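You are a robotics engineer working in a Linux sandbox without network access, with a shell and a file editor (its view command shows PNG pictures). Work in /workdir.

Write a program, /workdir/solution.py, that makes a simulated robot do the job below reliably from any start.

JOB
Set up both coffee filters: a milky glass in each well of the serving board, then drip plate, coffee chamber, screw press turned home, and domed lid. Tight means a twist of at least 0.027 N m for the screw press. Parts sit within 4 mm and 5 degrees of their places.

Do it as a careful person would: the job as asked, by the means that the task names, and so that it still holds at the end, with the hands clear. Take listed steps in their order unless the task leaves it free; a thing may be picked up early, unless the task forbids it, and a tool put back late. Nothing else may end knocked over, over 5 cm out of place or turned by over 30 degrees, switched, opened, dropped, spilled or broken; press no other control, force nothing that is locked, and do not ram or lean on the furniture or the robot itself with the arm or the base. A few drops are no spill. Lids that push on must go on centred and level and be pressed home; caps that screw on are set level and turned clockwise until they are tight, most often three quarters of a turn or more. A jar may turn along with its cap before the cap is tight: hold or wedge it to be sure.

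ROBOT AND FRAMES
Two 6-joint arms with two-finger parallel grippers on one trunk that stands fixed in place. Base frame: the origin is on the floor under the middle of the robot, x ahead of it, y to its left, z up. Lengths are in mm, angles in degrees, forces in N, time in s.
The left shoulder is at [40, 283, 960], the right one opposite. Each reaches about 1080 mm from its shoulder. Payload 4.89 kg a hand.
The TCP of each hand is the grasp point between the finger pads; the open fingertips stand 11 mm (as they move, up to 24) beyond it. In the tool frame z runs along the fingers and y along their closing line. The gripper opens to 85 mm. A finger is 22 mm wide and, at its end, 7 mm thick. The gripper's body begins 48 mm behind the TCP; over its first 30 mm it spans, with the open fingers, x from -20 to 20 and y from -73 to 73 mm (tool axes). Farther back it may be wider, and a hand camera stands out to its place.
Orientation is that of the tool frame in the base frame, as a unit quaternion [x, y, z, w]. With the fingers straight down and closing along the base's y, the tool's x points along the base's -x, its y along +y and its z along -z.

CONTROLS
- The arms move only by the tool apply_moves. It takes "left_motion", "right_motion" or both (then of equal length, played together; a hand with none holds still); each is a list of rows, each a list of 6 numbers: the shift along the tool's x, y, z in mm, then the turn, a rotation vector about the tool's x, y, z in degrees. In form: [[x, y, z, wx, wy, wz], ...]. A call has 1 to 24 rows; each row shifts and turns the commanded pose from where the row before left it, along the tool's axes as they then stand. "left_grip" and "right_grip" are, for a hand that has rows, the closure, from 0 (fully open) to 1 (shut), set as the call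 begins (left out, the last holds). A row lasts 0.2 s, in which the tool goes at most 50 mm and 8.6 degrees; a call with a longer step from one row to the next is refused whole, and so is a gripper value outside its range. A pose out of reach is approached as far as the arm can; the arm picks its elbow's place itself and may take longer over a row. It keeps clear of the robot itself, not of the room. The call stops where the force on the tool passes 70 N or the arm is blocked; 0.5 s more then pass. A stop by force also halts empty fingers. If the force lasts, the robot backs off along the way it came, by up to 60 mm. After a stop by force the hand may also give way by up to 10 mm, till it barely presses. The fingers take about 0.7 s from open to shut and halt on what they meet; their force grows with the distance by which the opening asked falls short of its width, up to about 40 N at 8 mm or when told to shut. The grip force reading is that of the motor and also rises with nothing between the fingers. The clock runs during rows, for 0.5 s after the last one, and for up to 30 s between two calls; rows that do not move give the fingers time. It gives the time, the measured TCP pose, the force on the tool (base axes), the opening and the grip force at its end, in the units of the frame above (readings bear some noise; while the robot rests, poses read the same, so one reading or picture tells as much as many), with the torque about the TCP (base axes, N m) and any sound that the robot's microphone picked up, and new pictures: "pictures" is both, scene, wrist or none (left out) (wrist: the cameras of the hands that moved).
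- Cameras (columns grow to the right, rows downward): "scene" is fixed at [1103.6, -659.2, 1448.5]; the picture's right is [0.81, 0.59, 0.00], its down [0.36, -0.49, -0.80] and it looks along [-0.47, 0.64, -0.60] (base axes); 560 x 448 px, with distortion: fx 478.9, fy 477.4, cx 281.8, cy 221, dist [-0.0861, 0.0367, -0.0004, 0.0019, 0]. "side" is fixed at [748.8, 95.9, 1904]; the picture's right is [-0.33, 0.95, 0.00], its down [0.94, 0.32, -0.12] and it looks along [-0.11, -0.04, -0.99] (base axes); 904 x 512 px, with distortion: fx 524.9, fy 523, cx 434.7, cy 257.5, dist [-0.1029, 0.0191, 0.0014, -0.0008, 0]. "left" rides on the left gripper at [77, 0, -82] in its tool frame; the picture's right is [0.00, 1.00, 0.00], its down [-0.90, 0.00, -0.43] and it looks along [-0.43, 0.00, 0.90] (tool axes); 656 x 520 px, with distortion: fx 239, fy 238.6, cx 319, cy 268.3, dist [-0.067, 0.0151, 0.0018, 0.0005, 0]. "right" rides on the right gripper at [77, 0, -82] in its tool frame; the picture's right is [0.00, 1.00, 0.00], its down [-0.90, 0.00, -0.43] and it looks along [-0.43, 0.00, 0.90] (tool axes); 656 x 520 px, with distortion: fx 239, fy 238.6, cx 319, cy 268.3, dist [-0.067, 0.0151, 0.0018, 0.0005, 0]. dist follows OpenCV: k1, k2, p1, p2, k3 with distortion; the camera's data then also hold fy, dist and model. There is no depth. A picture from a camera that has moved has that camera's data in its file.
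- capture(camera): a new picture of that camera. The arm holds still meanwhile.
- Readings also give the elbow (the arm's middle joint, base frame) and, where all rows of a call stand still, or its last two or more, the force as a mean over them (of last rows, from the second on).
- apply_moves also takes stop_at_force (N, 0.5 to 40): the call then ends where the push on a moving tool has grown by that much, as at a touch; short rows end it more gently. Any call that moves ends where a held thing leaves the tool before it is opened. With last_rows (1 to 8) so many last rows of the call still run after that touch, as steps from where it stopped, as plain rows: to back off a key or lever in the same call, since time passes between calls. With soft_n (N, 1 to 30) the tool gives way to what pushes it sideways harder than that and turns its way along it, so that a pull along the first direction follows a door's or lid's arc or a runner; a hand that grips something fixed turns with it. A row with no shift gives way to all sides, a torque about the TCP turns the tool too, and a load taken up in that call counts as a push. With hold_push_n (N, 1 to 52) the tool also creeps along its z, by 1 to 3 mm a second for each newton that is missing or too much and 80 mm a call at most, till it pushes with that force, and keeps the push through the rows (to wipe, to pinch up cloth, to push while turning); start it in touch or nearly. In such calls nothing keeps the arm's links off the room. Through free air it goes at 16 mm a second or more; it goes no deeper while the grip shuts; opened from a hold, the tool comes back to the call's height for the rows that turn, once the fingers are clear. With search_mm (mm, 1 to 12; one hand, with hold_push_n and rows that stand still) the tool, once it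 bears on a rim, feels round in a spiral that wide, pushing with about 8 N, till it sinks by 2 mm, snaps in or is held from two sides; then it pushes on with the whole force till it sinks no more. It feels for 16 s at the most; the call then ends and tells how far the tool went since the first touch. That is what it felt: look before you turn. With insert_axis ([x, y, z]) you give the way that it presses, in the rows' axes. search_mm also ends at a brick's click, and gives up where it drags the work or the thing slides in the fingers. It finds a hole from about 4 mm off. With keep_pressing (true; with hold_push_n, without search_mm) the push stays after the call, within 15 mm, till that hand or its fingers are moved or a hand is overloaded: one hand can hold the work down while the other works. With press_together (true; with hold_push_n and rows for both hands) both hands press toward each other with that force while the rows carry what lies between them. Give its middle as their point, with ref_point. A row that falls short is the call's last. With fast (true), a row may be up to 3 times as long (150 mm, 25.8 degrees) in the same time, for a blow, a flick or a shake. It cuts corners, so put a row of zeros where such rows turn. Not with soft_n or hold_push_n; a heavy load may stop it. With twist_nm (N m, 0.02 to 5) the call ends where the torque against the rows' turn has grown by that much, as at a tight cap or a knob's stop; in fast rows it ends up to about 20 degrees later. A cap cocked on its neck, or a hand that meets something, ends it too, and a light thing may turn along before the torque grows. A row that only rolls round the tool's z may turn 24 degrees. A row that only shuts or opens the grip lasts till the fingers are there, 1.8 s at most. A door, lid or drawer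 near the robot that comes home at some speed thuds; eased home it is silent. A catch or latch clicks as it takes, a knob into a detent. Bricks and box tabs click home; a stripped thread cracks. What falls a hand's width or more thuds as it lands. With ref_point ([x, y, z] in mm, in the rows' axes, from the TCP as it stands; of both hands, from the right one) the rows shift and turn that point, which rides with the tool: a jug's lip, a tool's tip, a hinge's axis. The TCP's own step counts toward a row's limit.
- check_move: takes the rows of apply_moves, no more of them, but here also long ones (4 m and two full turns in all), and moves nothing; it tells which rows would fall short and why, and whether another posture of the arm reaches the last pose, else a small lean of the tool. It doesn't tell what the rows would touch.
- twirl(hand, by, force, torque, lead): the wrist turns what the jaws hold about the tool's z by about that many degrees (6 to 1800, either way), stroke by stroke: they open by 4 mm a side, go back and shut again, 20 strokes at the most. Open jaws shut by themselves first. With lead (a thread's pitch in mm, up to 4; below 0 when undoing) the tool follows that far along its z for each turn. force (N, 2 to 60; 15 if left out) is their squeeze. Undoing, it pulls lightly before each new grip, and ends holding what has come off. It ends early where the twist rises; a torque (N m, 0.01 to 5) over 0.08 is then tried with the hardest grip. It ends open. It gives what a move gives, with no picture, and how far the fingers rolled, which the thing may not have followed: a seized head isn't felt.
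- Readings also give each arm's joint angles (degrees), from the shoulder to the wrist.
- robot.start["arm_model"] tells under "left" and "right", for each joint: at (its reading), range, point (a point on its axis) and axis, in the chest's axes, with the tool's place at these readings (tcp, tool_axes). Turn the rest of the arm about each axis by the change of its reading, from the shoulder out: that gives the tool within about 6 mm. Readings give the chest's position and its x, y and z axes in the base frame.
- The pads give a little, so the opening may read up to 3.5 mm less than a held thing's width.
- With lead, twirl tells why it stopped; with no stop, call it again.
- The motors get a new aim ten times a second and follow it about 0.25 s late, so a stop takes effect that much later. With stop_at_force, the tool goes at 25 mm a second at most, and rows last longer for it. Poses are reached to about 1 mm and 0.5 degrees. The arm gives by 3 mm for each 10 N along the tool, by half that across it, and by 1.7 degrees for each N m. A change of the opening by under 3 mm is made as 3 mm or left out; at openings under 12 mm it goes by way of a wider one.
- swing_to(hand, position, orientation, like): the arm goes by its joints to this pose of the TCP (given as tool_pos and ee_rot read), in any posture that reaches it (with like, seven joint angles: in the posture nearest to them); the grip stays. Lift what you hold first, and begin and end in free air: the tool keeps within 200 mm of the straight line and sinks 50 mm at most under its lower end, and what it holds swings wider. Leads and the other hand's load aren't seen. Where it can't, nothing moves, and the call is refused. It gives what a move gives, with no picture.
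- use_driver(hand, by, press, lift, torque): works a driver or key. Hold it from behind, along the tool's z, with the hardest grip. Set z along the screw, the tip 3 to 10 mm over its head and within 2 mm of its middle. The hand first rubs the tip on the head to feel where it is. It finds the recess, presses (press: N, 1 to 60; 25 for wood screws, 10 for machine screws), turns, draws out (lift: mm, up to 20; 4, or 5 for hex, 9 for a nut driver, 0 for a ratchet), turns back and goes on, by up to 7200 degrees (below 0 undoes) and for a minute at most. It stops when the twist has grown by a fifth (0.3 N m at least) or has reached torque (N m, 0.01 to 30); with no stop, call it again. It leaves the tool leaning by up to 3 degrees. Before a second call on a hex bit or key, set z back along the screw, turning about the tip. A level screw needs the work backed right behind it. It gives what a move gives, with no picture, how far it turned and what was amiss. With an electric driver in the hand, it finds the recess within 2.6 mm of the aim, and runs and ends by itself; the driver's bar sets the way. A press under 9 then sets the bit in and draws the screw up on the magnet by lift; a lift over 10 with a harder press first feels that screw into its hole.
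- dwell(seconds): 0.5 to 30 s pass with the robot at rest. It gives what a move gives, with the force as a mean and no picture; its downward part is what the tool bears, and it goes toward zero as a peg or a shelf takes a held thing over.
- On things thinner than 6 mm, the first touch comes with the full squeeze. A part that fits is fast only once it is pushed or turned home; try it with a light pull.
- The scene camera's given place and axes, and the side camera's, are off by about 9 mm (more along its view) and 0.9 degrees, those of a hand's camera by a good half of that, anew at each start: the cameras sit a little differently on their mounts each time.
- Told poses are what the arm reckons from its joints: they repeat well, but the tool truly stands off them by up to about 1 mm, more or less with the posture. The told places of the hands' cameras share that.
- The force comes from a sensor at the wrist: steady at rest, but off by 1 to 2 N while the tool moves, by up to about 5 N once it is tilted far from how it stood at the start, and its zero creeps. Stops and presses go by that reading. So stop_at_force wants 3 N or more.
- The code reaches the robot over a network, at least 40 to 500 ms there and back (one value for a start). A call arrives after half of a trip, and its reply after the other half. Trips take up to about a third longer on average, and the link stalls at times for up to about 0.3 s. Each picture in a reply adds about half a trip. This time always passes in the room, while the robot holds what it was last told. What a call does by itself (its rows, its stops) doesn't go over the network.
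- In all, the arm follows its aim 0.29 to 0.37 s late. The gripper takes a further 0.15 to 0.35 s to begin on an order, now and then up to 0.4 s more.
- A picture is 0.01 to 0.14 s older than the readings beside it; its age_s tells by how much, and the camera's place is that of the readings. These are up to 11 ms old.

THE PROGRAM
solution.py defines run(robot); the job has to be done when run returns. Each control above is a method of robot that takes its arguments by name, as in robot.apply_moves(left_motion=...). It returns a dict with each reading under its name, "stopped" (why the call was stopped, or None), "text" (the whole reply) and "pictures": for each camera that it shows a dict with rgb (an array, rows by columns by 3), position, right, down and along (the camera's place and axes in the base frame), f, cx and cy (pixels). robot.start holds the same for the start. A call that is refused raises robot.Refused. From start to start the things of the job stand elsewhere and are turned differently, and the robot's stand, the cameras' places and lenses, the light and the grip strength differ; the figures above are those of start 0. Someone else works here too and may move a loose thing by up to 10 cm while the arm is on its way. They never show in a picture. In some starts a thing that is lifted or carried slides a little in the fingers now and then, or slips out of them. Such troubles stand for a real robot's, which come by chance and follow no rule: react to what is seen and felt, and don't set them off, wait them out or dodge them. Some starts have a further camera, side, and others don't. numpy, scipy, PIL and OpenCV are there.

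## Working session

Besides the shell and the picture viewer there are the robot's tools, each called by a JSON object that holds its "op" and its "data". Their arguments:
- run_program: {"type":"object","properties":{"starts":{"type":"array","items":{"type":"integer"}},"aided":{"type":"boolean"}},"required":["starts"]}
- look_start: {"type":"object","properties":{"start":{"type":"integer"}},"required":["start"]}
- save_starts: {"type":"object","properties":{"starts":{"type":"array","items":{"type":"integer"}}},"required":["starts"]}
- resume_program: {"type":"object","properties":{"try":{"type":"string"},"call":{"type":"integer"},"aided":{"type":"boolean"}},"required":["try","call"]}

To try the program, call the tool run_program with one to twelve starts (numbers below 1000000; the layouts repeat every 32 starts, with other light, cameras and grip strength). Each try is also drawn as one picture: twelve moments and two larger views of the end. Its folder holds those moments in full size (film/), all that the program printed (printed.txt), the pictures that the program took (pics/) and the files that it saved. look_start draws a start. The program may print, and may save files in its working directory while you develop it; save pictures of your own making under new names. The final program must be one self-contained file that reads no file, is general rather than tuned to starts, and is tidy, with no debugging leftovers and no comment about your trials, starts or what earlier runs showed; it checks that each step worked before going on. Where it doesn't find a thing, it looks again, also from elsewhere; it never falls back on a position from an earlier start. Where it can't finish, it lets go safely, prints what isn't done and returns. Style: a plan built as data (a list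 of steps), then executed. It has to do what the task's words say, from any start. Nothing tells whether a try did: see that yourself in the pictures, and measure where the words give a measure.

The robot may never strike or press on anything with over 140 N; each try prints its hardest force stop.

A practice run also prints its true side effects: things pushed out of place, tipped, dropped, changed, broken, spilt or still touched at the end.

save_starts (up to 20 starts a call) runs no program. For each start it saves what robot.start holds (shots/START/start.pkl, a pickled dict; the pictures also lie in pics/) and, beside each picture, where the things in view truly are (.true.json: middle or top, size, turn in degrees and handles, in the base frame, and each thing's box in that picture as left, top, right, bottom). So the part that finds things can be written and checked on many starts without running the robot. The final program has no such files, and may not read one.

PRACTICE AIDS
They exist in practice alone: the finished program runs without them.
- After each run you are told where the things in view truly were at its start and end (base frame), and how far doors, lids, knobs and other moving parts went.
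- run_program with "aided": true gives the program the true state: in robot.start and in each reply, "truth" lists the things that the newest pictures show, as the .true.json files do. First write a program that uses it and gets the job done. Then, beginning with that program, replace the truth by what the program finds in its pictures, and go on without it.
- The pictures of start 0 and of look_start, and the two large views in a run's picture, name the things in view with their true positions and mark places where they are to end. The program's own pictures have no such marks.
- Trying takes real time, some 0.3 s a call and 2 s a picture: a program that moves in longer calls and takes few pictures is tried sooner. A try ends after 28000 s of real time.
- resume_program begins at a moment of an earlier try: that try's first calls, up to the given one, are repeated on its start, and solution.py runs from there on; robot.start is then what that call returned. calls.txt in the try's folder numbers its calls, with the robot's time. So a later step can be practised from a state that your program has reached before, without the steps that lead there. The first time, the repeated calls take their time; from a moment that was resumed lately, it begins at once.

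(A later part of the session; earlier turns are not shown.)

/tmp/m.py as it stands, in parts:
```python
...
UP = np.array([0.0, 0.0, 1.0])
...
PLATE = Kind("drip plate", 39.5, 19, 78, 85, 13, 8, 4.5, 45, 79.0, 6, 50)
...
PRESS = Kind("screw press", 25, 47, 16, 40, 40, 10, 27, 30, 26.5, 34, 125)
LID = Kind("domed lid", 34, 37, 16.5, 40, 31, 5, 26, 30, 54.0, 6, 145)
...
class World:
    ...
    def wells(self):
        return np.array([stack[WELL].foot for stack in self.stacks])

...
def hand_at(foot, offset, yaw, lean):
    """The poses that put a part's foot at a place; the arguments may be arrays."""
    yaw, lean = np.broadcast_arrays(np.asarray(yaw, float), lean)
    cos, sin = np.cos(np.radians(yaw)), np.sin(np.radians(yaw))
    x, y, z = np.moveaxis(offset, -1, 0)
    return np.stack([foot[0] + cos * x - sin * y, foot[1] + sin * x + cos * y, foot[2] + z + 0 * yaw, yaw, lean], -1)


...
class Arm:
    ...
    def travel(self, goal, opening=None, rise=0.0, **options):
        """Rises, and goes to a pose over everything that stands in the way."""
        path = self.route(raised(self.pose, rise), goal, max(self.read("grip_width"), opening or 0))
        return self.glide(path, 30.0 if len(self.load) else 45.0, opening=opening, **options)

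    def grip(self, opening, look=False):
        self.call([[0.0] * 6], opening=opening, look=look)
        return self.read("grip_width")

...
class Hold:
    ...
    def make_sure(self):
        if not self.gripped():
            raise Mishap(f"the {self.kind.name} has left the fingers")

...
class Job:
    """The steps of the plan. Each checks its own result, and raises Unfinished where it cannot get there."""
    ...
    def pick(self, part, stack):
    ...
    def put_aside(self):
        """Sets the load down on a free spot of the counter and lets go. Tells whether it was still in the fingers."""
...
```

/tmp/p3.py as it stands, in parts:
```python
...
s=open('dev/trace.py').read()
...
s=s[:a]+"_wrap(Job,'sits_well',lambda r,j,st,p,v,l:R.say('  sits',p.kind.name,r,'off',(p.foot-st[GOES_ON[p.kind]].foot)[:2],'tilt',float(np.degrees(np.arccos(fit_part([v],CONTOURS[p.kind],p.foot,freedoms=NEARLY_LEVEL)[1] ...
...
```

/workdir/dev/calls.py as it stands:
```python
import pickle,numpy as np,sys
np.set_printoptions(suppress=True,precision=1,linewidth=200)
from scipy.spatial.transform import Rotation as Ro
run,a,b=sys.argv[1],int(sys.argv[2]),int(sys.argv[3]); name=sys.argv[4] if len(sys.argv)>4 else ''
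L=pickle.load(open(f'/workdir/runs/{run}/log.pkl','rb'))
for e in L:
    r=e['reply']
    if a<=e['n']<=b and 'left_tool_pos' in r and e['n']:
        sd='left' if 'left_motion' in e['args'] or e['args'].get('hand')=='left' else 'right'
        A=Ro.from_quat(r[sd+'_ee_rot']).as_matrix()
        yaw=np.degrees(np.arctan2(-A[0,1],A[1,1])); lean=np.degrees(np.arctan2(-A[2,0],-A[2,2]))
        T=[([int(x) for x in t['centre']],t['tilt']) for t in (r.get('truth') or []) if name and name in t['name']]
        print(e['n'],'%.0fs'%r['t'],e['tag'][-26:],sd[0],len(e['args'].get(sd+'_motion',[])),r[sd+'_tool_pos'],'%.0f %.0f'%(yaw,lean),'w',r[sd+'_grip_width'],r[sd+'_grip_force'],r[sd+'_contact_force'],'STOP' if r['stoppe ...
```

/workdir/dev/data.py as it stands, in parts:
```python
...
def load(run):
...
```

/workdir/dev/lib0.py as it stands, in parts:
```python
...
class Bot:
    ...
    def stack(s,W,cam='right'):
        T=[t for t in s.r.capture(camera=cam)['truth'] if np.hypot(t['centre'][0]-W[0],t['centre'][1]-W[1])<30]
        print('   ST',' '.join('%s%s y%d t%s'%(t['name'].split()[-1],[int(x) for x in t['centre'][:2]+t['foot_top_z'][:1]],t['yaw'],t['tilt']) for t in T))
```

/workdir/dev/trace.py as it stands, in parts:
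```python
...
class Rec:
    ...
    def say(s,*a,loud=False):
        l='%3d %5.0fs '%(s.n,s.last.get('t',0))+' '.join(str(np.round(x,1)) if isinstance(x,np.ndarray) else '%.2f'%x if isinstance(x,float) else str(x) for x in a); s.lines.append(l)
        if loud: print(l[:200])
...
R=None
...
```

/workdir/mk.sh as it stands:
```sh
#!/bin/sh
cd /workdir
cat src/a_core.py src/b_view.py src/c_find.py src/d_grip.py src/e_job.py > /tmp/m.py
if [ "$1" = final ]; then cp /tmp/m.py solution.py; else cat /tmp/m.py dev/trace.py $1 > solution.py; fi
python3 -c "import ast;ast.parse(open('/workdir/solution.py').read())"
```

View /tmp/o.png

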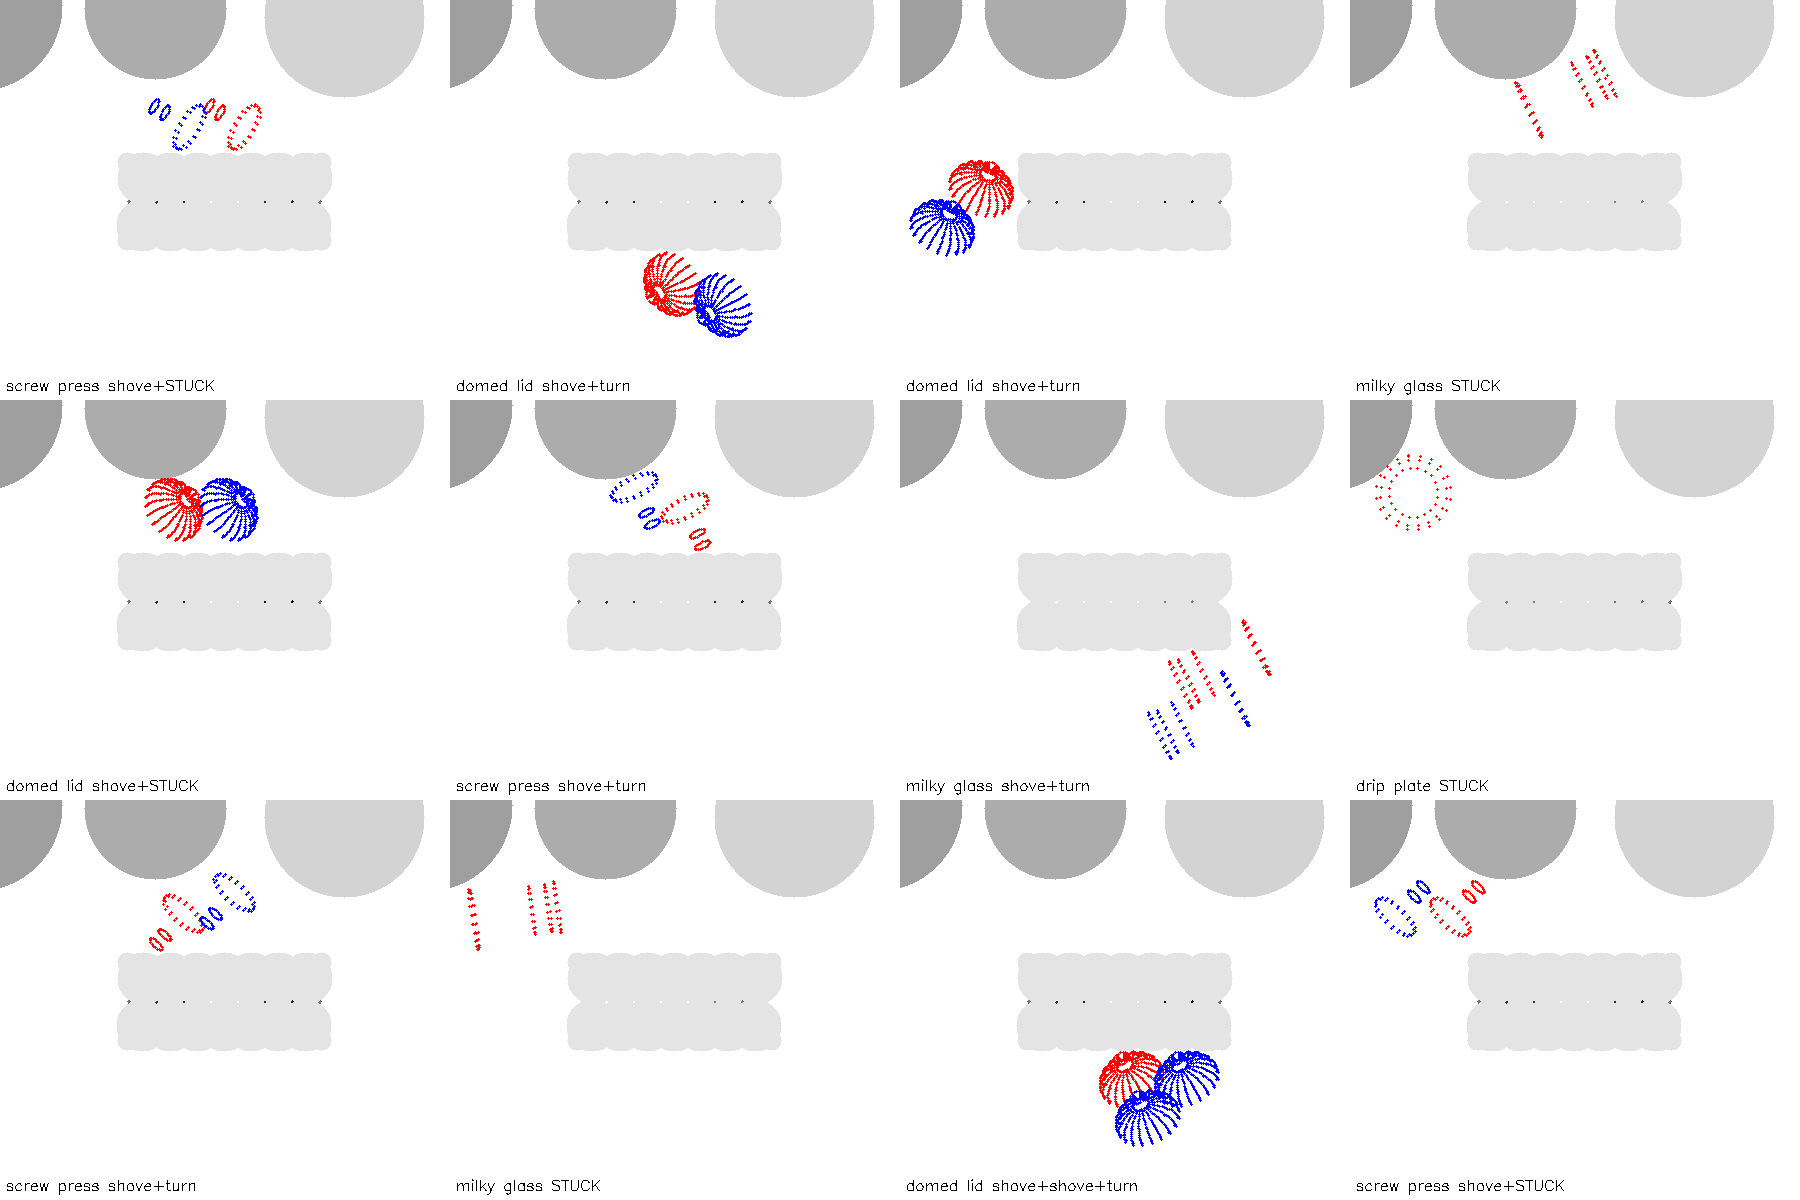

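```bash
cd /workdir && cat > dev/x_reset.py <<'EOF'


_once=set(); _sw=Job.sits_well; _low=Job.lower; _sp=Job.set_part; _bt=best_turnover
def _first(key):
    if key in _once: return False
    _once.add(key); R.say('PRACTICE',key,loud=True); return True
def _s(j,stack,part,view,leeway):
    ok=_sw(j,stack,part,view,leeway)
    return False if part.kind is PRESS and stack is j.world.stacks[1] and _first('press not seen') else ok
def _lo(j,seat,yaw,wary):
    h=j.hold
    if h.kind is LID and _first('lid dropped beside'):
        a,b=j.world.wells(); side=np.cross(UP,b-a)/116; side*=np.sign(side@(np.mean(j.world.places,0)-a))
        h.arm.travel(hand_at(seat+42*side+18*UP,h.offset,yaw,h.lean)); h.arm.grip(40); h.make_sure()
    ok=_low(j,seat,yaw,wary)
    if h.kind is PRESS and _first('press let go in the chamber'): h.arm.grip(26); h.make_sure()
    return ok
def _p(j,kind,well):
    _sp(j,kind,well); stack=j.world.stacks[well]
    if kind is PLATE and well==1 and _first('plate taken off'):
        part=stack.pop(PLATE); old=part.foot; j.world.loose.append(part); j.pick(part,stack); j.put_aside()
        j.world.loose.remove(part); part.foot=old; stack[PLATE]=part
def best_turnover(a,p,s):
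    return None if _first('shove first') else _bt(a,p,s)
Job.sits_well=_s; Job.lower=_lo; Job.set_part=_p
EOF
./mk.sh dev/x_reset.py
```

```text
(no output)
```

{"op": "run_program", "data": {"starts": [64,65,66], "aided": true}}

```text
start 64: the program ran to its end; ended at 535 s after 156 calls; force stops 0; side effects: none; picture: runs/043_start64/film.png
truly, at the start (base frame, mm): milky glass middle [752.0, 178.0, 842.0], turned -2.0 degrees; drip plate middle [885.0, 375.0, 809.0], turned 99.0 degrees; coffee chamber middle [722.0, 335.0, 830.0], turned -16.0 degrees; domed lid middle [899.0, 199.0, 818.0], turned 177.0 degrees; milky glass middle [715.0, -110.0, 842.0], turned -57.0 degrees; drip plate middle [834.0, -310.0, 809.0], turned 38.0 degrees; coffee chamber middle [704.0, -320.0, 830.0], turned -93.0 degrees; domed lid middle [709.0, -213.0, 818.0], turned 77.0 degrees; screw press middle [740.0, -4.0, 823.0], turned 11.0 degrees; screw press middle [753.0, 88.0, 823.0], turned 11.0 degrees; juice glass middle [1000.0, 265.0, 848.0], turned -90.0 degrees; serving board middle [855.0, -10.0, 809.0], turned -90.0 degrees; lime half middle [1009.0, 110.0, 820.0], turned -90.0 degrees; lime half middle [1040.0, 142.0, 821.0], turned 180.0 degrees
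truly, at the end (base frame, mm): milky glass middle [855.0, 49.0, 850.0], turned -10.0 degrees; drip plate middle [778.0, 204.0, 809.0], turned 102.0 degrees; coffee chamber middle [779.0, 205.0, 838.0], turned -11.0 degrees; domed lid middle [899.0, 199.0, 818.0], turned 177.0 degrees; milky glass middle [855.0, -68.0, 850.0], turned -57.0 degrees; drip plate middle [855.0, -68.0, 896.0], turned 40.0 degrees; coffee chamber middle [856.0, -68.0, 925.0], turned -90.0 degrees; domed lid middle [709.0, -213.0, 818.0], turned 77.0 degrees; screw press middle [740.0, -4.0, 823.0], turned 11.0 degrees; screw press middle [753.0, 88.0, 823.0], turned 11.0 degrees
truly, parts that move: utensil drawer slides from 0 (shut) to 315 (open) mm: 0 at the start, 0 to 0 on the way, 0 at the end; spoon drawer slides from 0 (shut) to 315 (open) mm: 0 at the start, 0 to 0 on the way, 0 at the end
 67   213s PRACTICE plate taken off
 68   216s    askew drip plate [855.3  49.6 887.5] [-0.2  0.3 57.3] err [0.3 0.6 1. ] tilt 0
 69   217s    askew drip plate [855.   49.6 887.3] [-0.2 -0.  57.3] err [0.  0.6 0.8] tilt 0
 70   220s    askew drip plate [854.9  49.5 887.4] [-0.2  0.1 57.3] err [-0.1  0.5  0.9] tilt 0
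 94   284s    again drip plate None [855.1  49.5 887.4] err [  0.1 117.5   0.9] tilt 0
 95   287s    again drip plate None [855.1  49.5 887.4] err [  0.1 117.5   0.9] tilt 0
 96   289s    again drip plate None [855.1  49.5 887.4] err [  0.1 117.5   0.9] tilt 0
 97   291s    again drip plate None [855.1  49.5 887.4] err [  0.1 117.5   0.9] tilt 0
103   304s    again drip plate None [855.1  49.5 887.4] err [  0.1 117.5   0.9] tilt 0
103   304s   sits drip plate False off [0.4 0.5] tilt 0.35 true [855.  -68.  886.5] 0
104   307s    again drip plate None [855.1  49.5 887.4] err [  0.1 117.5   0.9] tilt 0
104   307s   sits drip plate False off [0.4 0.5] tilt 1.27 true [855.  -68.  886.5] 0
105   311s    again drip plate None [855.1  49.5 887.4] err [  0.1 117.5   0.9] tilt 0
105   311s   sits drip plate False off [0.4 0.5] tilt 0.32 true [855.  -68.  886.5] 0
106   313s    askew drip plate None
106   313s    again drip plate None [855.1  49.5 887.4] err [  0.1 117.5   0.9] tilt 0
112   340s   confirm drip plate 0.33 [887.6 185.  827.4] 138.99
118   365s   confirm drip plate 0.55 [944.4 127.6 827.2] 139.48
124   392s   confirm drip plate 0.48 [964.6 142.2 826.9] 147.29
130   419s   confirm drip plate 0.23 [854.7  49.7 884.7] 2.07
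136   446s   confirm drip plate 0.28 [855.1  50.1 883.1] 2.83
144   484s   confirm drip plate 0.42 [784.4   3.8 834.6] 130.53
153   522s   confirm drip plate 0.53 [992.3 -95.6 825.2] 129.69
155   530s   confirm drip plate 0.32 [1110.9 -289.5  833.1] 33.34
155   530s   searched drip plate [1102.6  -20.6  833.2] 140.61 err [247.6  47.4 -62.8] tilt 0
155   530s   reach False left cost 5.90 [1101.5  -22.5  836.6  -31.2    5. ]
155   530s PRACTICE shove first
Could not set the coffee chamber of filter 2: the drip plate has fallen where no hand has the reach and the room to stand it up.
Not done: set the coffee chamber of filter 2; set the screw press of filter 1; turn the screw press of filter 1 home; set the screw press of filter 2; turn the screw press of filter 2 home; set the domed lid of filter 1; set the domed lid of filter 2; inspect both filters.

start 65: the program ran to its end; ended at 1490 s after 512 calls; force stops 0; side effects: filter lid on the floor; picture: runs/043_start65/film.png
truly, at the start (base frame, mm): milky glass middle [807.0, -146.0, 842.0], turned 22.0 degrees; drip plate middle [947.0, -36.0, 809.0], turned -16.0 degrees; coffee chamber middle [1026.0, -167.0, 830.0], turned 34.0 degrees; domed lid middle [740.0, -26.0, 818.0], turned 170.0 degrees; milky glass middle [448.0, -186.0, 842.0], turned 104.0 degrees; drip plate middle [332.0, -175.0, 809.0], turned 171.0 degrees; coffee chamber middle [347.0, -48.0, 830.0], turned -14.0 degrees; domed lid middle [478.0, -78.0, 818.0], turned 80.0 degrees; screw press middle [896.0, -199.0, 823.0], turned 18.0 degrees; screw press middle [643.0, -42.0, 823.0], turned -42.0 degrees; pork piece middle [417.0, -349.0, 825.0], turned 90.0 degrees; pork bowl middle [390.0, -350.0, 833.0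], turned -180.0 degrees; pork piece middle [390.0, -378.0, 824.0], turned 0.0 degrees; mixing bowl middle [570.0, -350.0, 827.0], turned -180.0 degrees; pork piece middle [390.0, -322.0, 824.0], turned -180.0 degrees; pork piece middle [362.0, -350.0, 824.0], turned -90.0 degrees
truly, at the end (base frame, mm): milky glass middle [699.0, -154.0, 850.0], turned 22.0 degrees; drip plate middle [699.0, -153.0, 896.0], turned 171.0 degrees; coffee chamber middle [699.0, -154.0, 925.0], turned 19.0 degrees; domed lid middle [740.0, -26.0, 818.0], turned 170.0 degrees; milky glass middle [583.0, -153.0, 850.0], turned 111.0 degrees; drip plate middle [583.0, -154.0, 896.0], turned 112.0 degrees; coffee chamber middle [582.0, -155.0, 925.0], turned -70.0 degrees; domed lid middle [924.0, 85.0, 19.0], turned 15.0 degrees; screw press middle [699.0, -154.0, 940.0], turned -117.0 degrees; screw press middle [582.0, -155.0, 940.0], turned -115.0 degrees; pork piece middle [417.0, -349.0, 825.0], turned 90.0 degrees; pork piece middle [390.0, -378.0, 824.0], turned 0.0 degrees; pork bowl middle [390.0, -350.0, 833.0], turned -180.0 degrees; pork piece middle [390.0, -322.0, 824.0], turned -180.0 degrees; pork piece middle [362.0, -350.0, 824.0], turned -90.0 degrees; mixing bowl middle [570.0, -350.0, 827.0], turned -180.0 degrees
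truly, parts that move: utensil drawer slides from 0 (shut) to 315 (open) mm: 0 at the start, 0 to 0 on the way, 0 at the end
 plate [ 437.  -182.7  809. ] 0.00 err [-1.   1.3  0. ] tilt 0
140   489s   reach False left cost 0.00 [ 437.  -182.7  818.3  -33.     0. ]
158   549s   searched coffee chamber [ 811.4 -169.2  829.5] 0.00 err [-0.6  1.8 -0.5] tilt 0
179   603s PRACTICE press let go in the chamber
278   775s    tighten True turned 2179 ['0.000', '0.070', '0.050', '0.040', '0.060']
298   818s PRACTICE press not seen
397   988s    tighten True turned 2240 ['0.003', '0.080', '0.063', '0.063', '0.060']
411  1020s PRACTICE lid dropped beside
413  1024s !! set_part/carry_to/put/grip None ['heard: thud']
414  1026s !! set_part/carry_to/put_aside/release/grip None ['heard: thud, thud']
423  1067s   confirm domed lid 0.40 [ 725.1 -270.5  808.5] 129.65
425  1074s   confirm domed lid 0.32 [ 692.4 -249.9  842.7] 141.58
427  1082s   confirm domed lid 0.48 [710.   -7.7 812.9] 126.23
439  1148s   confirm domed lid 0.26 [703.9 -78.7 826.8] 118.89
441  1156s   confirm domed lid 0.29 [613.2 -80.7 827.5] 117.56
448  1190s   confirm domed lid 0.40 [496.1  78.3 819.7] 114.09
455  1226s   confirm domed lid 0.29 [ 487.1 -254.4  814.6] 127.08
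461  1260s   confirm domed lid 0.33 [ 533.9 -296.8  829.7] 115.49
465  1275s   confirm domed lid 0.39 [ 505.3 -344.5  820.7] 128.89
471  1307s   confirm domed lid 0.48 [ 674.4 -313.2  827.8] 130.22
471  1307s   searched domed lid [ 514.5 -157.1  823. ] 114.06 err [-225.5 -131.1    5. ] tilt 0
471  1307s PRACTICE shove first
471  1307s   shove left [529.2 -90.  847.5 -21.   30. ] [ 496.7 -168.5  847.5  -21.    30. ]
485  1365s   confirm domed lid 0.49 [ 524.  -170.4  822.2] 124.94
487  1373s   confirm domed lid 0.42 [ 503.6 -332.7  824.1] 125.63
493  1405s   confirm domed lid 0.47 [ 717.  -274.7  821.1] 113.73
495  1413s   confirm domed lid 0.50 [ 679.7 -295.3  817.9] 119.20
501  1445s   confirm domed lid 0.42 [705.4 -54.  825.6] 115.62
507  1478s   confirm domed lid 0.43 [ 526.3 -168.6  814.6] 124.65
511  1488s !! set_part/carry_to/pick/stand_up/search/candidates/look_at/look_from stopped in row 7 (right hand): the arm was blocked; the commanded pose is now the measured one ['the right upper arm l
Could not set the domed lid of filter 1: the right arm was stopped: stopped in row 7 (right hand): the arm was blocked; the commanded pose is now the measured one.
Not done: set the domed lid of filter 1; set the domed lid of filter 2; inspect both filters.
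512  1490s !! clear_hands/park None ['the right upper arm leant on something, up to 16 N', 'stops so far: 1']

start 66: the program ran to its end; ended at 3612 s after 913 calls; force stops 0; side effects: none; picture: runs/043_start66/film.png
truly, at the start (base frame, mm): milky glass middle [892.0, 227.0, 842.0], turned -102.0 degrees; drip plate middle [824.0, 347.0, 809.0], turned 61.0 degrees; coffee chamber middle [708.0, 349.0, 830.0], turned 28.0 degrees; domed lid middle [718.0, 133.0, 818.0], turned -56.0 degrees; milky glass middle [891.0, -202.0, 842.0], turned -100.0 degrees; drip plate middle [888.0, -325.0, 809.0], turned 170.0 degrees; coffee chamber middle [725.0, -310.0, 830.0], turned 151.0 degrees; domed lid middle [792.0, -175.0, 818.0], turned -162.0 degrees; screw press middle [712.0, -52.0, 823.0], turned -160.0 degrees; screw press middle [729.0, 31.0, 823.0], turned 96.0 degrees; serving board middle [855.0, -10.0, 809.0], turned -90.0 degrees; pork piece middle [1022.0, -260.0, 824.0], turned -90.0 degrees
truly, at the end (base frame, mm): milky glass middle [856.0, 49.0, 850.0], turned -117.0 degrees; drip plate middle [857.0, 49.0, 896.0], turned -128.0 degrees; coffee chamber middle [857.0, 49.0, 925.0], turned -56.0 degrees; domed lid middle [718.0, 133.0, 818.0], turned -56.0 degrees; milky glass middle [856.0, -67.0, 850.0], turned -93.0 degrees; drip plate middle [856.0, -66.0, 896.0], turned 100.0 degrees; coffee chamber middle [855.0, -66.0, 925.0], turned 85.0 degrees; domed lid middle [780.0, -121.0, 819.0], turned -114.0 degrees; screw press middle [855.0, -66.0, 940.0], turned 131.0 degrees; screw press middle [857.0, 49.0, 940.0], turned 10.0 degrees
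truly, parts that move: utensil drawer slides from 0 (shut) to 315 (open) mm: 0 at the start, 0 to 0 on the way, 0 at the end; spoon drawer slides from 0 (shut) to 315 (open) mm: 0 at the start, 0 to 0 on the way, 0 at the end
35. ]
778  2924s   confirm domed lid 0.58 [792.1 -23.2 812.2] 116.17
780  2932s   confirm domed lid 0.50 [ 778.9 -120.2  819.8] 131.31
783  2944s   confirm domed lid 0.41 [691.6 108.4 820.7] 123.87
791  2987s   confirm domed lid 0.28 [954.9  26.  838.3] 134.75
793  2995s   confirm domed lid 0.27 [924.2  33.9 862.3] 129.08
795  3003s   confirm domed lid 0.17 [947.8  55.4 818.9] 126.60
801  3039s   confirm domed lid 0.55 [952.3 151.2 798.4] 126.88
803  3047s   confirm domed lid 0.38 [925.5 119.5 839.4] 119.87
810  3086s   confirm domed lid 0.57 [785.4 -40.1 825.2] 116.44
813  3099s   confirm domed lid 0.34 [863.   45.2 959.6] 4.44
820  3136s   confirm domed lid 0.46 [783.9 -31.9 821.7] 123.17
826  3172s   confirm domed lid 0.55 [ 779.  -120.5  820. ] 131.75
828  3180s   confirm domed lid 0.57 [619.  -80.9 824.4] 117.36
830  3188s   confirm domed lid 0.44 [796.6   5.8 804.7] 117.87
836  3224s   confirm domed lid 0.48 [ 778.8 -120.   819.6] 131.36
838  3232s   confirm domed lid 0.41 [994.  -83.1 826.9] 125.20
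840  3240s   confirm domed lid 0.38 [1013.3 -121.3  822.7] 143.47
840  3240s   searched domed lid [785.4 -40.1 825.2] 116.44 err [ 6.4 80.9  6.2] tilt 133
840  3240s   turnover right 72.07 [792.2 -40.2 836.5 179.2 -45. ] [721.8 -43.7 827.3  79.8  35. ]
854  3305s   confirm domed lid 0.58 [794.7 -38.1 808.5] 116.45
857  3317s   confirm domed lid 0.46 [793.5  54.2 803.5] 115.69
859  3325s   confirm domed lid 0.39 [795.   17.6 810.3] 126.03
867  3371s   confirm domed lid 0.25 [924.5  35.8 858.5] 130.06
869  3379s   confirm domed lid 0.34 [1003.3   17.7  832.4] 120.11
875  3415s   confirm domed lid 0.40 [925.6 116.1 838.7] 119.16
877  3422s   confirm domed lid 0.45 [987.4 171.4 824.8] 120.42
883  3460s   confirm domed lid 0.35 [774.6  31.2 818.9] 129.45
886  3472s   confirm domed lid 0.59 [793.3 -44.9 811.5] 116.18
889  3484s   confirm domed lid 0.59 [862.7  43.1 956.2] 17.07
896  3522s   confirm domed lid 0.36 [777. -50. 830.] 130.05
902  3557s   confirm domed lid 0.57 [ 619.5 -110.2  823.5] 117.13
904  3565s   confirm domed lid 0.46 [ 779.2 -120.2  819.2] 131.24
910  3599s   confirm domed lid 0.53 [ 779.6 -120.4  820.3] 131.43
912  3607s   confirm domed lid 0.42 [1012.3 -119.2  821.9] 144.15
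912  3607s   searched domed lid [862.7  43.1 956.2] 17.07 err [144.7 -89.9 138.2] tilt 0
Could not set the domed lid of filter 1: it has fallen over and does not stay upright.
Not done: set the domed lid of filter 1; set the domed lid of filter 2; inspect both filters.
```

```bash
cd /workdir; python3 dev/calls.py 043_start65 506 512; python3 - <<'EOF'
import pickle
L=pickle.load(open('/workdir/runs/043_start65/log.pkl','rb'))
for e in L:
    if e['n'] in (510,511): print(e['reply']['text'])
EOF
grep -c confirm runs/0*/trace.txt | grep -v ":0"; grep -l "leant\|was blocked" runs/0*/trace.txt
```

```text
506 1475s ndidates/look_at/look_from r 11 [530.5, -176.0, 987.5] -21 10 w 85.1 0.1 [-0.4, -1.0, 0.6]  []
507 1478s ndidates/look_at/look_from r 14 [527.9, -165.5, 987.4] 48 10 w 85.1 0.1 [-0.3, -0.8, 1.0]  []
508 1481s ndidates/look_at/look_from r 9 [324.1, -214.3, 1013.0] 15 10 w 85.1 0.1 [0.1, -0.7, 1.2]  []
509 1484s ndidates/look_at/look_from r 6 [283.2, -148.6, 1012.7] 28 10 w 85.1 0.1 [-0.2, -0.9, 1.1]  []
510 1486s ndidates/look_at/look_from r 6 [281.4, -214.6, 1012.3] 17 10 w 85.1 0.0 [-0.1, -0.2, 1.0]  []
511 1488s ndidates/look_at/look_from r 7 [281.1, -274.6, 1011.2] 3 10 w 85.1 0.1 [-0.2, -0.7, 0.9] STOP []
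512 1490s clear_hands/park r 7 [430.3, -379.7, 1070.9] -0 0 w 85.1 0.0 [-0.2, -0.4, 0.5]  
t: 1485.8
left_tool_pos: [429.6, 377.5, 1070.6]
left_ee_rot: [-0.002, 1.0, 0.001, -0.001]
left_contact_force: [-1.5, 0.2, 0.6]
left_mean force: [-1.41, 0.23, 0.63]
left_ft_torque: [0.01, -0.23, 0.01]
left_grip_width: 85.1
left_grip_force: 0.1
left_joint angles: [-14.5, -19.4, 0.0, 116.5, 97.0, 90.1, -14.3]
left_elbow: [-75.0, 378.1, 1360.9]
right_tool_pos: [281.4, -214.6, 1012.3]
right_ee_rot: [-0.147, 0.985, 0.015, 0.084]
right_contact_force: [-0.1, -0.2, 1.0]
right_mean force: [-0.32, -0.59, 0.96]
right_ft_torque: [0.03, 0.0, 0.0]
right_grip_width: 85.1
right_grip_force: 0.0
right_joint angles: [16.1, -37.2, 0.0, 136.7, 109.4, 89.6, -0.9]
right_elbow: [-189.0, -484.8, 1298.9]
right joints allow a turn about the tool's z of: [170.0, -170.0]
chest position: [0.2, -0.2, 960.1]
chest axes: [[1.0, 0.0, 0.0], [0.0, 1.0, 0.0], [0.0, 0.0, 1.0]]
t: 1487.8
left_tool_pos: [430.0, 377.2, 1070.4]
left_ee_rot: [-0.002, 1.0, 0.001, -0.001]
left_contact_force: [-0.8, -0.8, 0.3]
left_mean force: [-0.99, 0.23, 1.24]
left_ft_torque: [0.15, -0.12, 0.01]
left_grip_width: 85.1
left_grip_force: 0.1
left_joint angles: [-14.5, -19.4, 0.0, 116.5, 97.0, 90.1, -14.3]
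left_elbow: [-75.0, 378.1, 1360.9]
right_tool_pos: [281.1, -274.6, 1011.2]
right_ee_rot: [-0.026, 0.996, 0.005, 0.087]
right_contact_force: [-0.2, -0.7, 0.9]
right_mean force: [0.0, -1.67, 0.21]
right_ft_torque: [0.09, -0.02, 0.02]
right_grip_width: 85.1
right_grip_force: 0.1
right_joint angles: [2.6, -45.8, 0.0, 139.3, 103.5, 89.7, -0.3]
right_elbow: [-245.1, -427.1, 1255.8]
right joints allow a turn about the tool's z of: [170.0, -170.0]
the right upper arm leant on something, up to 27 N
chest position: [0.7, -0.4, 960.1]
chest axes: [[1.0, 0.0, -0.0006], [0.0, 1.0, 0.0002], [0.0006, -0.0002, 1.0]]
stops so far: 1
stopped in row 7 (right hand): the arm was blocked; the commanded pose is now the measured one
runs/024_start0/trace.txt:4
runs/024_start4/trace.txt:3
runs/024_start9/trace.txt:5
runs/025_start1/trace.txt:12
runs/025_start2/trace.txt:6
runs/025_start3/trace.txt:3
runs/026_start3/trace.txt:2
runs/027_start3/trace.txt:6
runs/028_start1/trace.txt:5
runs/029_start1/trace.txt:3
runs/030_start2/trace.txt:3
runs/031_start1/trace.txt:3
runs/033_start40/trace.txt:5
runs/033_start42/trace.txt:5
runs/036_start46/trace.txt:1
runs/038_start64/trace.txt:2
runs/038_start65/trace.txt:11
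runs/038_start66/trace.txt:13
runs/038_start67/trace.txt:2
runs/039_start64/trace.txt:20
runs/039_start65/trace.txt:13
runs/043_start64/trace.txt:9
runs/043_start65/trace.txt:21
runs/043_start66/trace.txt:108
runs/022_start6/trace.txt
runs/043_start65/trace.txt
```

View /workdir/runs/043_start65/film.png

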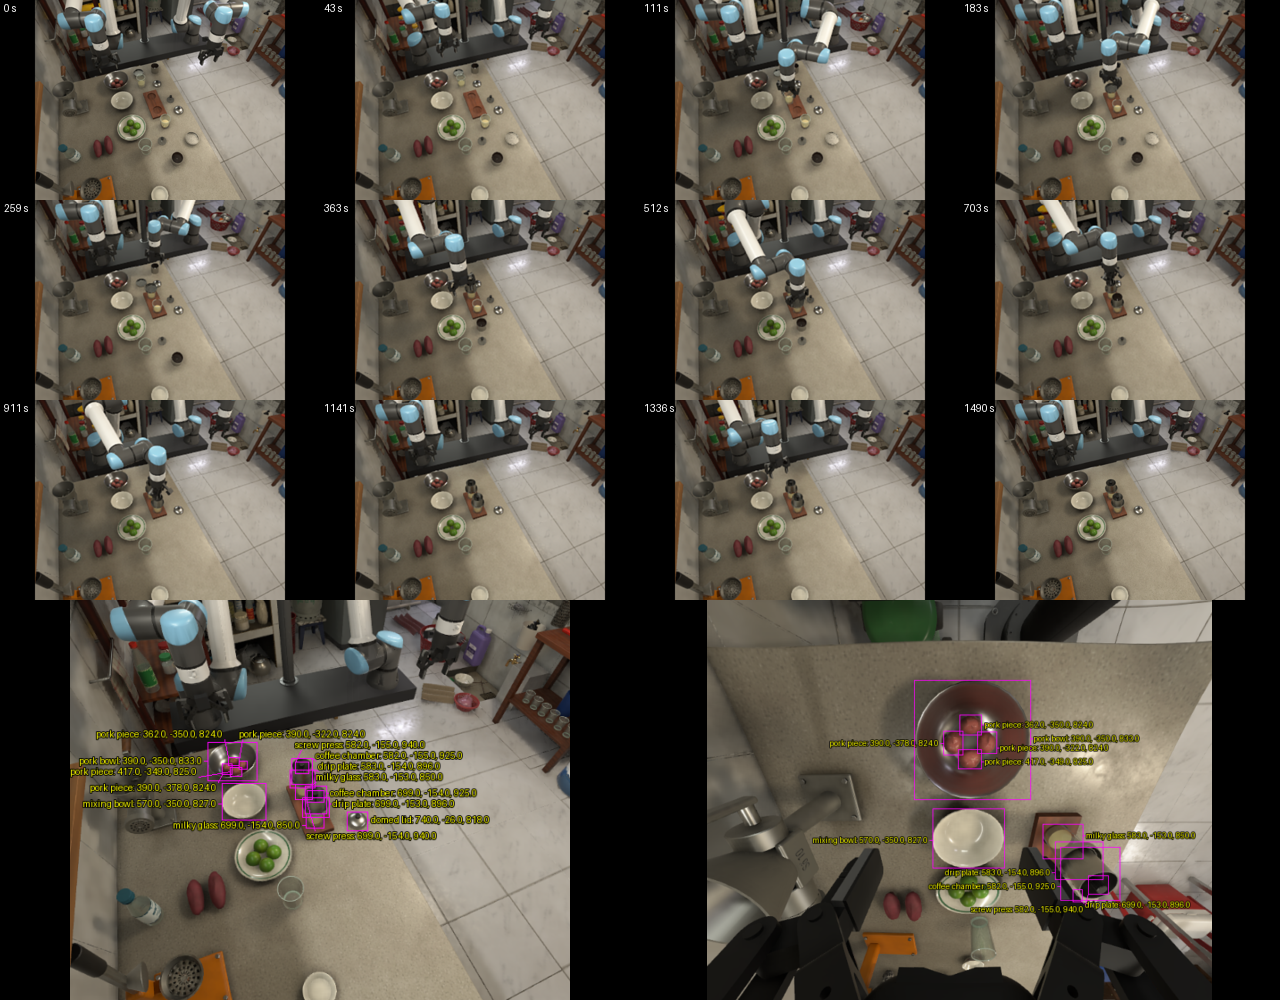

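```bash
cd /workdir && grep -h "leant\|was blocked" runs/022_start6/trace.txt | cut -c1-250; python3 - <<'EOF'
import pickle,glob,numpy as np
rows=[]
for run in sorted(glob.glob('/workdir/runs/0[234]*')):
    try: L=pickle.load(open(run+'/log.pkl','rb'))
    except Exception: continue
    best={}
    for e in L:
        r=e['reply']
        for s in('left','right'):
            if s+'_elbow' in r:
                k='search' if 'search' in e['tag'] else 'start' if e['n']==0 else 'calib' if e['tag'].startswith(('calib','find','take')) else 'park' if 'park' in e['tag'] else 'work'
                if k not in best or r[s+'_elbow'][0]<best[k][0]: best[k]=(round(r[s+'_elbow'][0]),s[0],[round(x) for x in r[s+'_tool_pos']])
    st=int(run.split('start')[1])
    rows.append((st%32,run[14:],best))
seen=set()
for lay,run,b in sorted(rows,key=lambda r:(r[0],min(v[0] for v in r[2].values()))):
    if lay in seen: continue
    seen.add(lay); print(lay,run,b)
EOF
```

```text
 73   240s !!  None ['the right forearm leant on something, up to 49 N', 'hardest press of base, trunk or arm so far: 36 N']
0 039_start64 {'start': (38, 'r', [511, -230, 1147]), 'calib': (-78, 'l', [430, 379, 1147]), 'park': (-80, 'l', [429, 378, 1147]), 'work': (-79, 'l', [429, 378, 1147]), 'search': (-256, 'l', [291, 341, 1014])}
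1 043_start65 {'start': (-21, 'r', [477, -371, 1049]), 'calib': (-93, 'r', [354, -225, 1028]), 'work': (-76, 'r', [430, -379, 1069]), 'park': (-76, 'r', [429, -379, 1069]), 'search': (-245, 'r', [281, -275, 1011])}
2 043_start66 {'start': (65, 'l', [525, 196, 1123]), 'calib': (-79, 'l', [430, 378, 1122]), 'park': (-82, 'r', [428, -378, 1121]), 'work': (-81, 'r', [428, -378, 1122]), 'search': (-117, 'r', [415, -340, 1016])}
3 032_start35 {'start': (92, 'r', [569, -234, 1124]), 'calib': (-79, 'l', [430, 378, 1124]), 'park': (-81, 'l', [428, 377, 1124]), 'work': (-80, 'l', [429, 377, 1124])}
4 022_start4 {'start': (94, 'l', [591, 309, 1134]), 'calib': (-79, 'l', [430, 379, 1134]), 'park': (-81, 'r', [428, -377, 1133]), 'work': (-79, 'l', [430, 377, 1133])}
5 032_start37 {'start': (101, 'l', [540, 150, 1098]), 'calib': (-78, 'l', [430, 378, 1101]), 'park': (-80, 'r', [429, -377, 1100]), 'work': (-80, 'r', [428, -378, 1099])}
6 022_start6 {'start': (61, 'l', [523, 203, 1121]), 'calib': (-79, 'l', [430, 378, 1121]), 'park': (-81, 'l', [429, 378, 1121]), 'work': (-80, 'l', [429, 378, 1121])}
7 032_start39 {'start': (127, 'l', [599, 240, 1060]), 'calib': (-76, 'r', [429, -377, 1068]), 'park': (-78, 'l', [428, 376, 1067]), 'work': (-78, 'l', [428, 376, 1067])}
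8 033_start40 {'start': (156, 'r', [640, -257, 1105]), 'calib': (-79, 'l', [430, 377, 1105]), 'park': (-80, 'l', [428, 376, 1107]), 'work': (-79, 'l', [429, 376, 1107]), 'search': (-78, 'l', [431, 378, 1105])}
9 036_start41 {'start': (83, 'r', [559, -254, 1070]), 'calib': (-78, 'r', [430, -378, 1138]), 'work': (-79, 'r', [430, -376, 1138]), 'park': (-80, 'r', [429, -376, 1138])}
10 033_start42 {'start': (75, 'r', [530, -183, 1142]), 'calib': (-78, 'l', [430, 378, 1142]), 'park': (-80, 'r', [429, -376, 1142]), 'work': (-79, 'l', [429, 376, 1145]), 'search': (-79, 'r', [429, -376, 1142])}
11 036_start43 {'start': (62, 'r', [520, -209, 1070]), 'calib': (-77, 'l', [430, 379, 1082]), 'park': (-78, 'r', [430, -377, 1081]), 'work': (-78, 'r', [430, -377, 1081])}
12 036_start44 {'start': (64, 'r', [523, -201, 1092]), 'calib': (-78, 'l', [429, 378, 1092]), 'park': (-79, 'l', [428, 377, 1091]), 'work': (-79, 'l', [429, 377, 1091])}
13 020_start13 {'start': (83, 'r', [533, -173, 1133]), 'calib': (-80, 'r', [429, -380, 1133]), 'park': (-80, 'l', [430, 377, 1132]), 'work': (-79, 'l', [430, 377, 1132])}
14 037_start46 {'start': (70, 'r', [572, -340, 1107]), 'calib': (-78, 'r', [430, -378, 1107]), 'park': (-83, 'l', [428, 375, 1108]), 'work': (-82, 'l', [428, 375, 1109])}
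15 020_start15 {'start': (118, 'l', [582, 206, 1081]), 'calib': (-78, 'r', [429, -378, 1081]), 'park': (-79, 'l', [429, 378, 1080]), 'work': (-78, 'r', [429, -378, 1080])}
```

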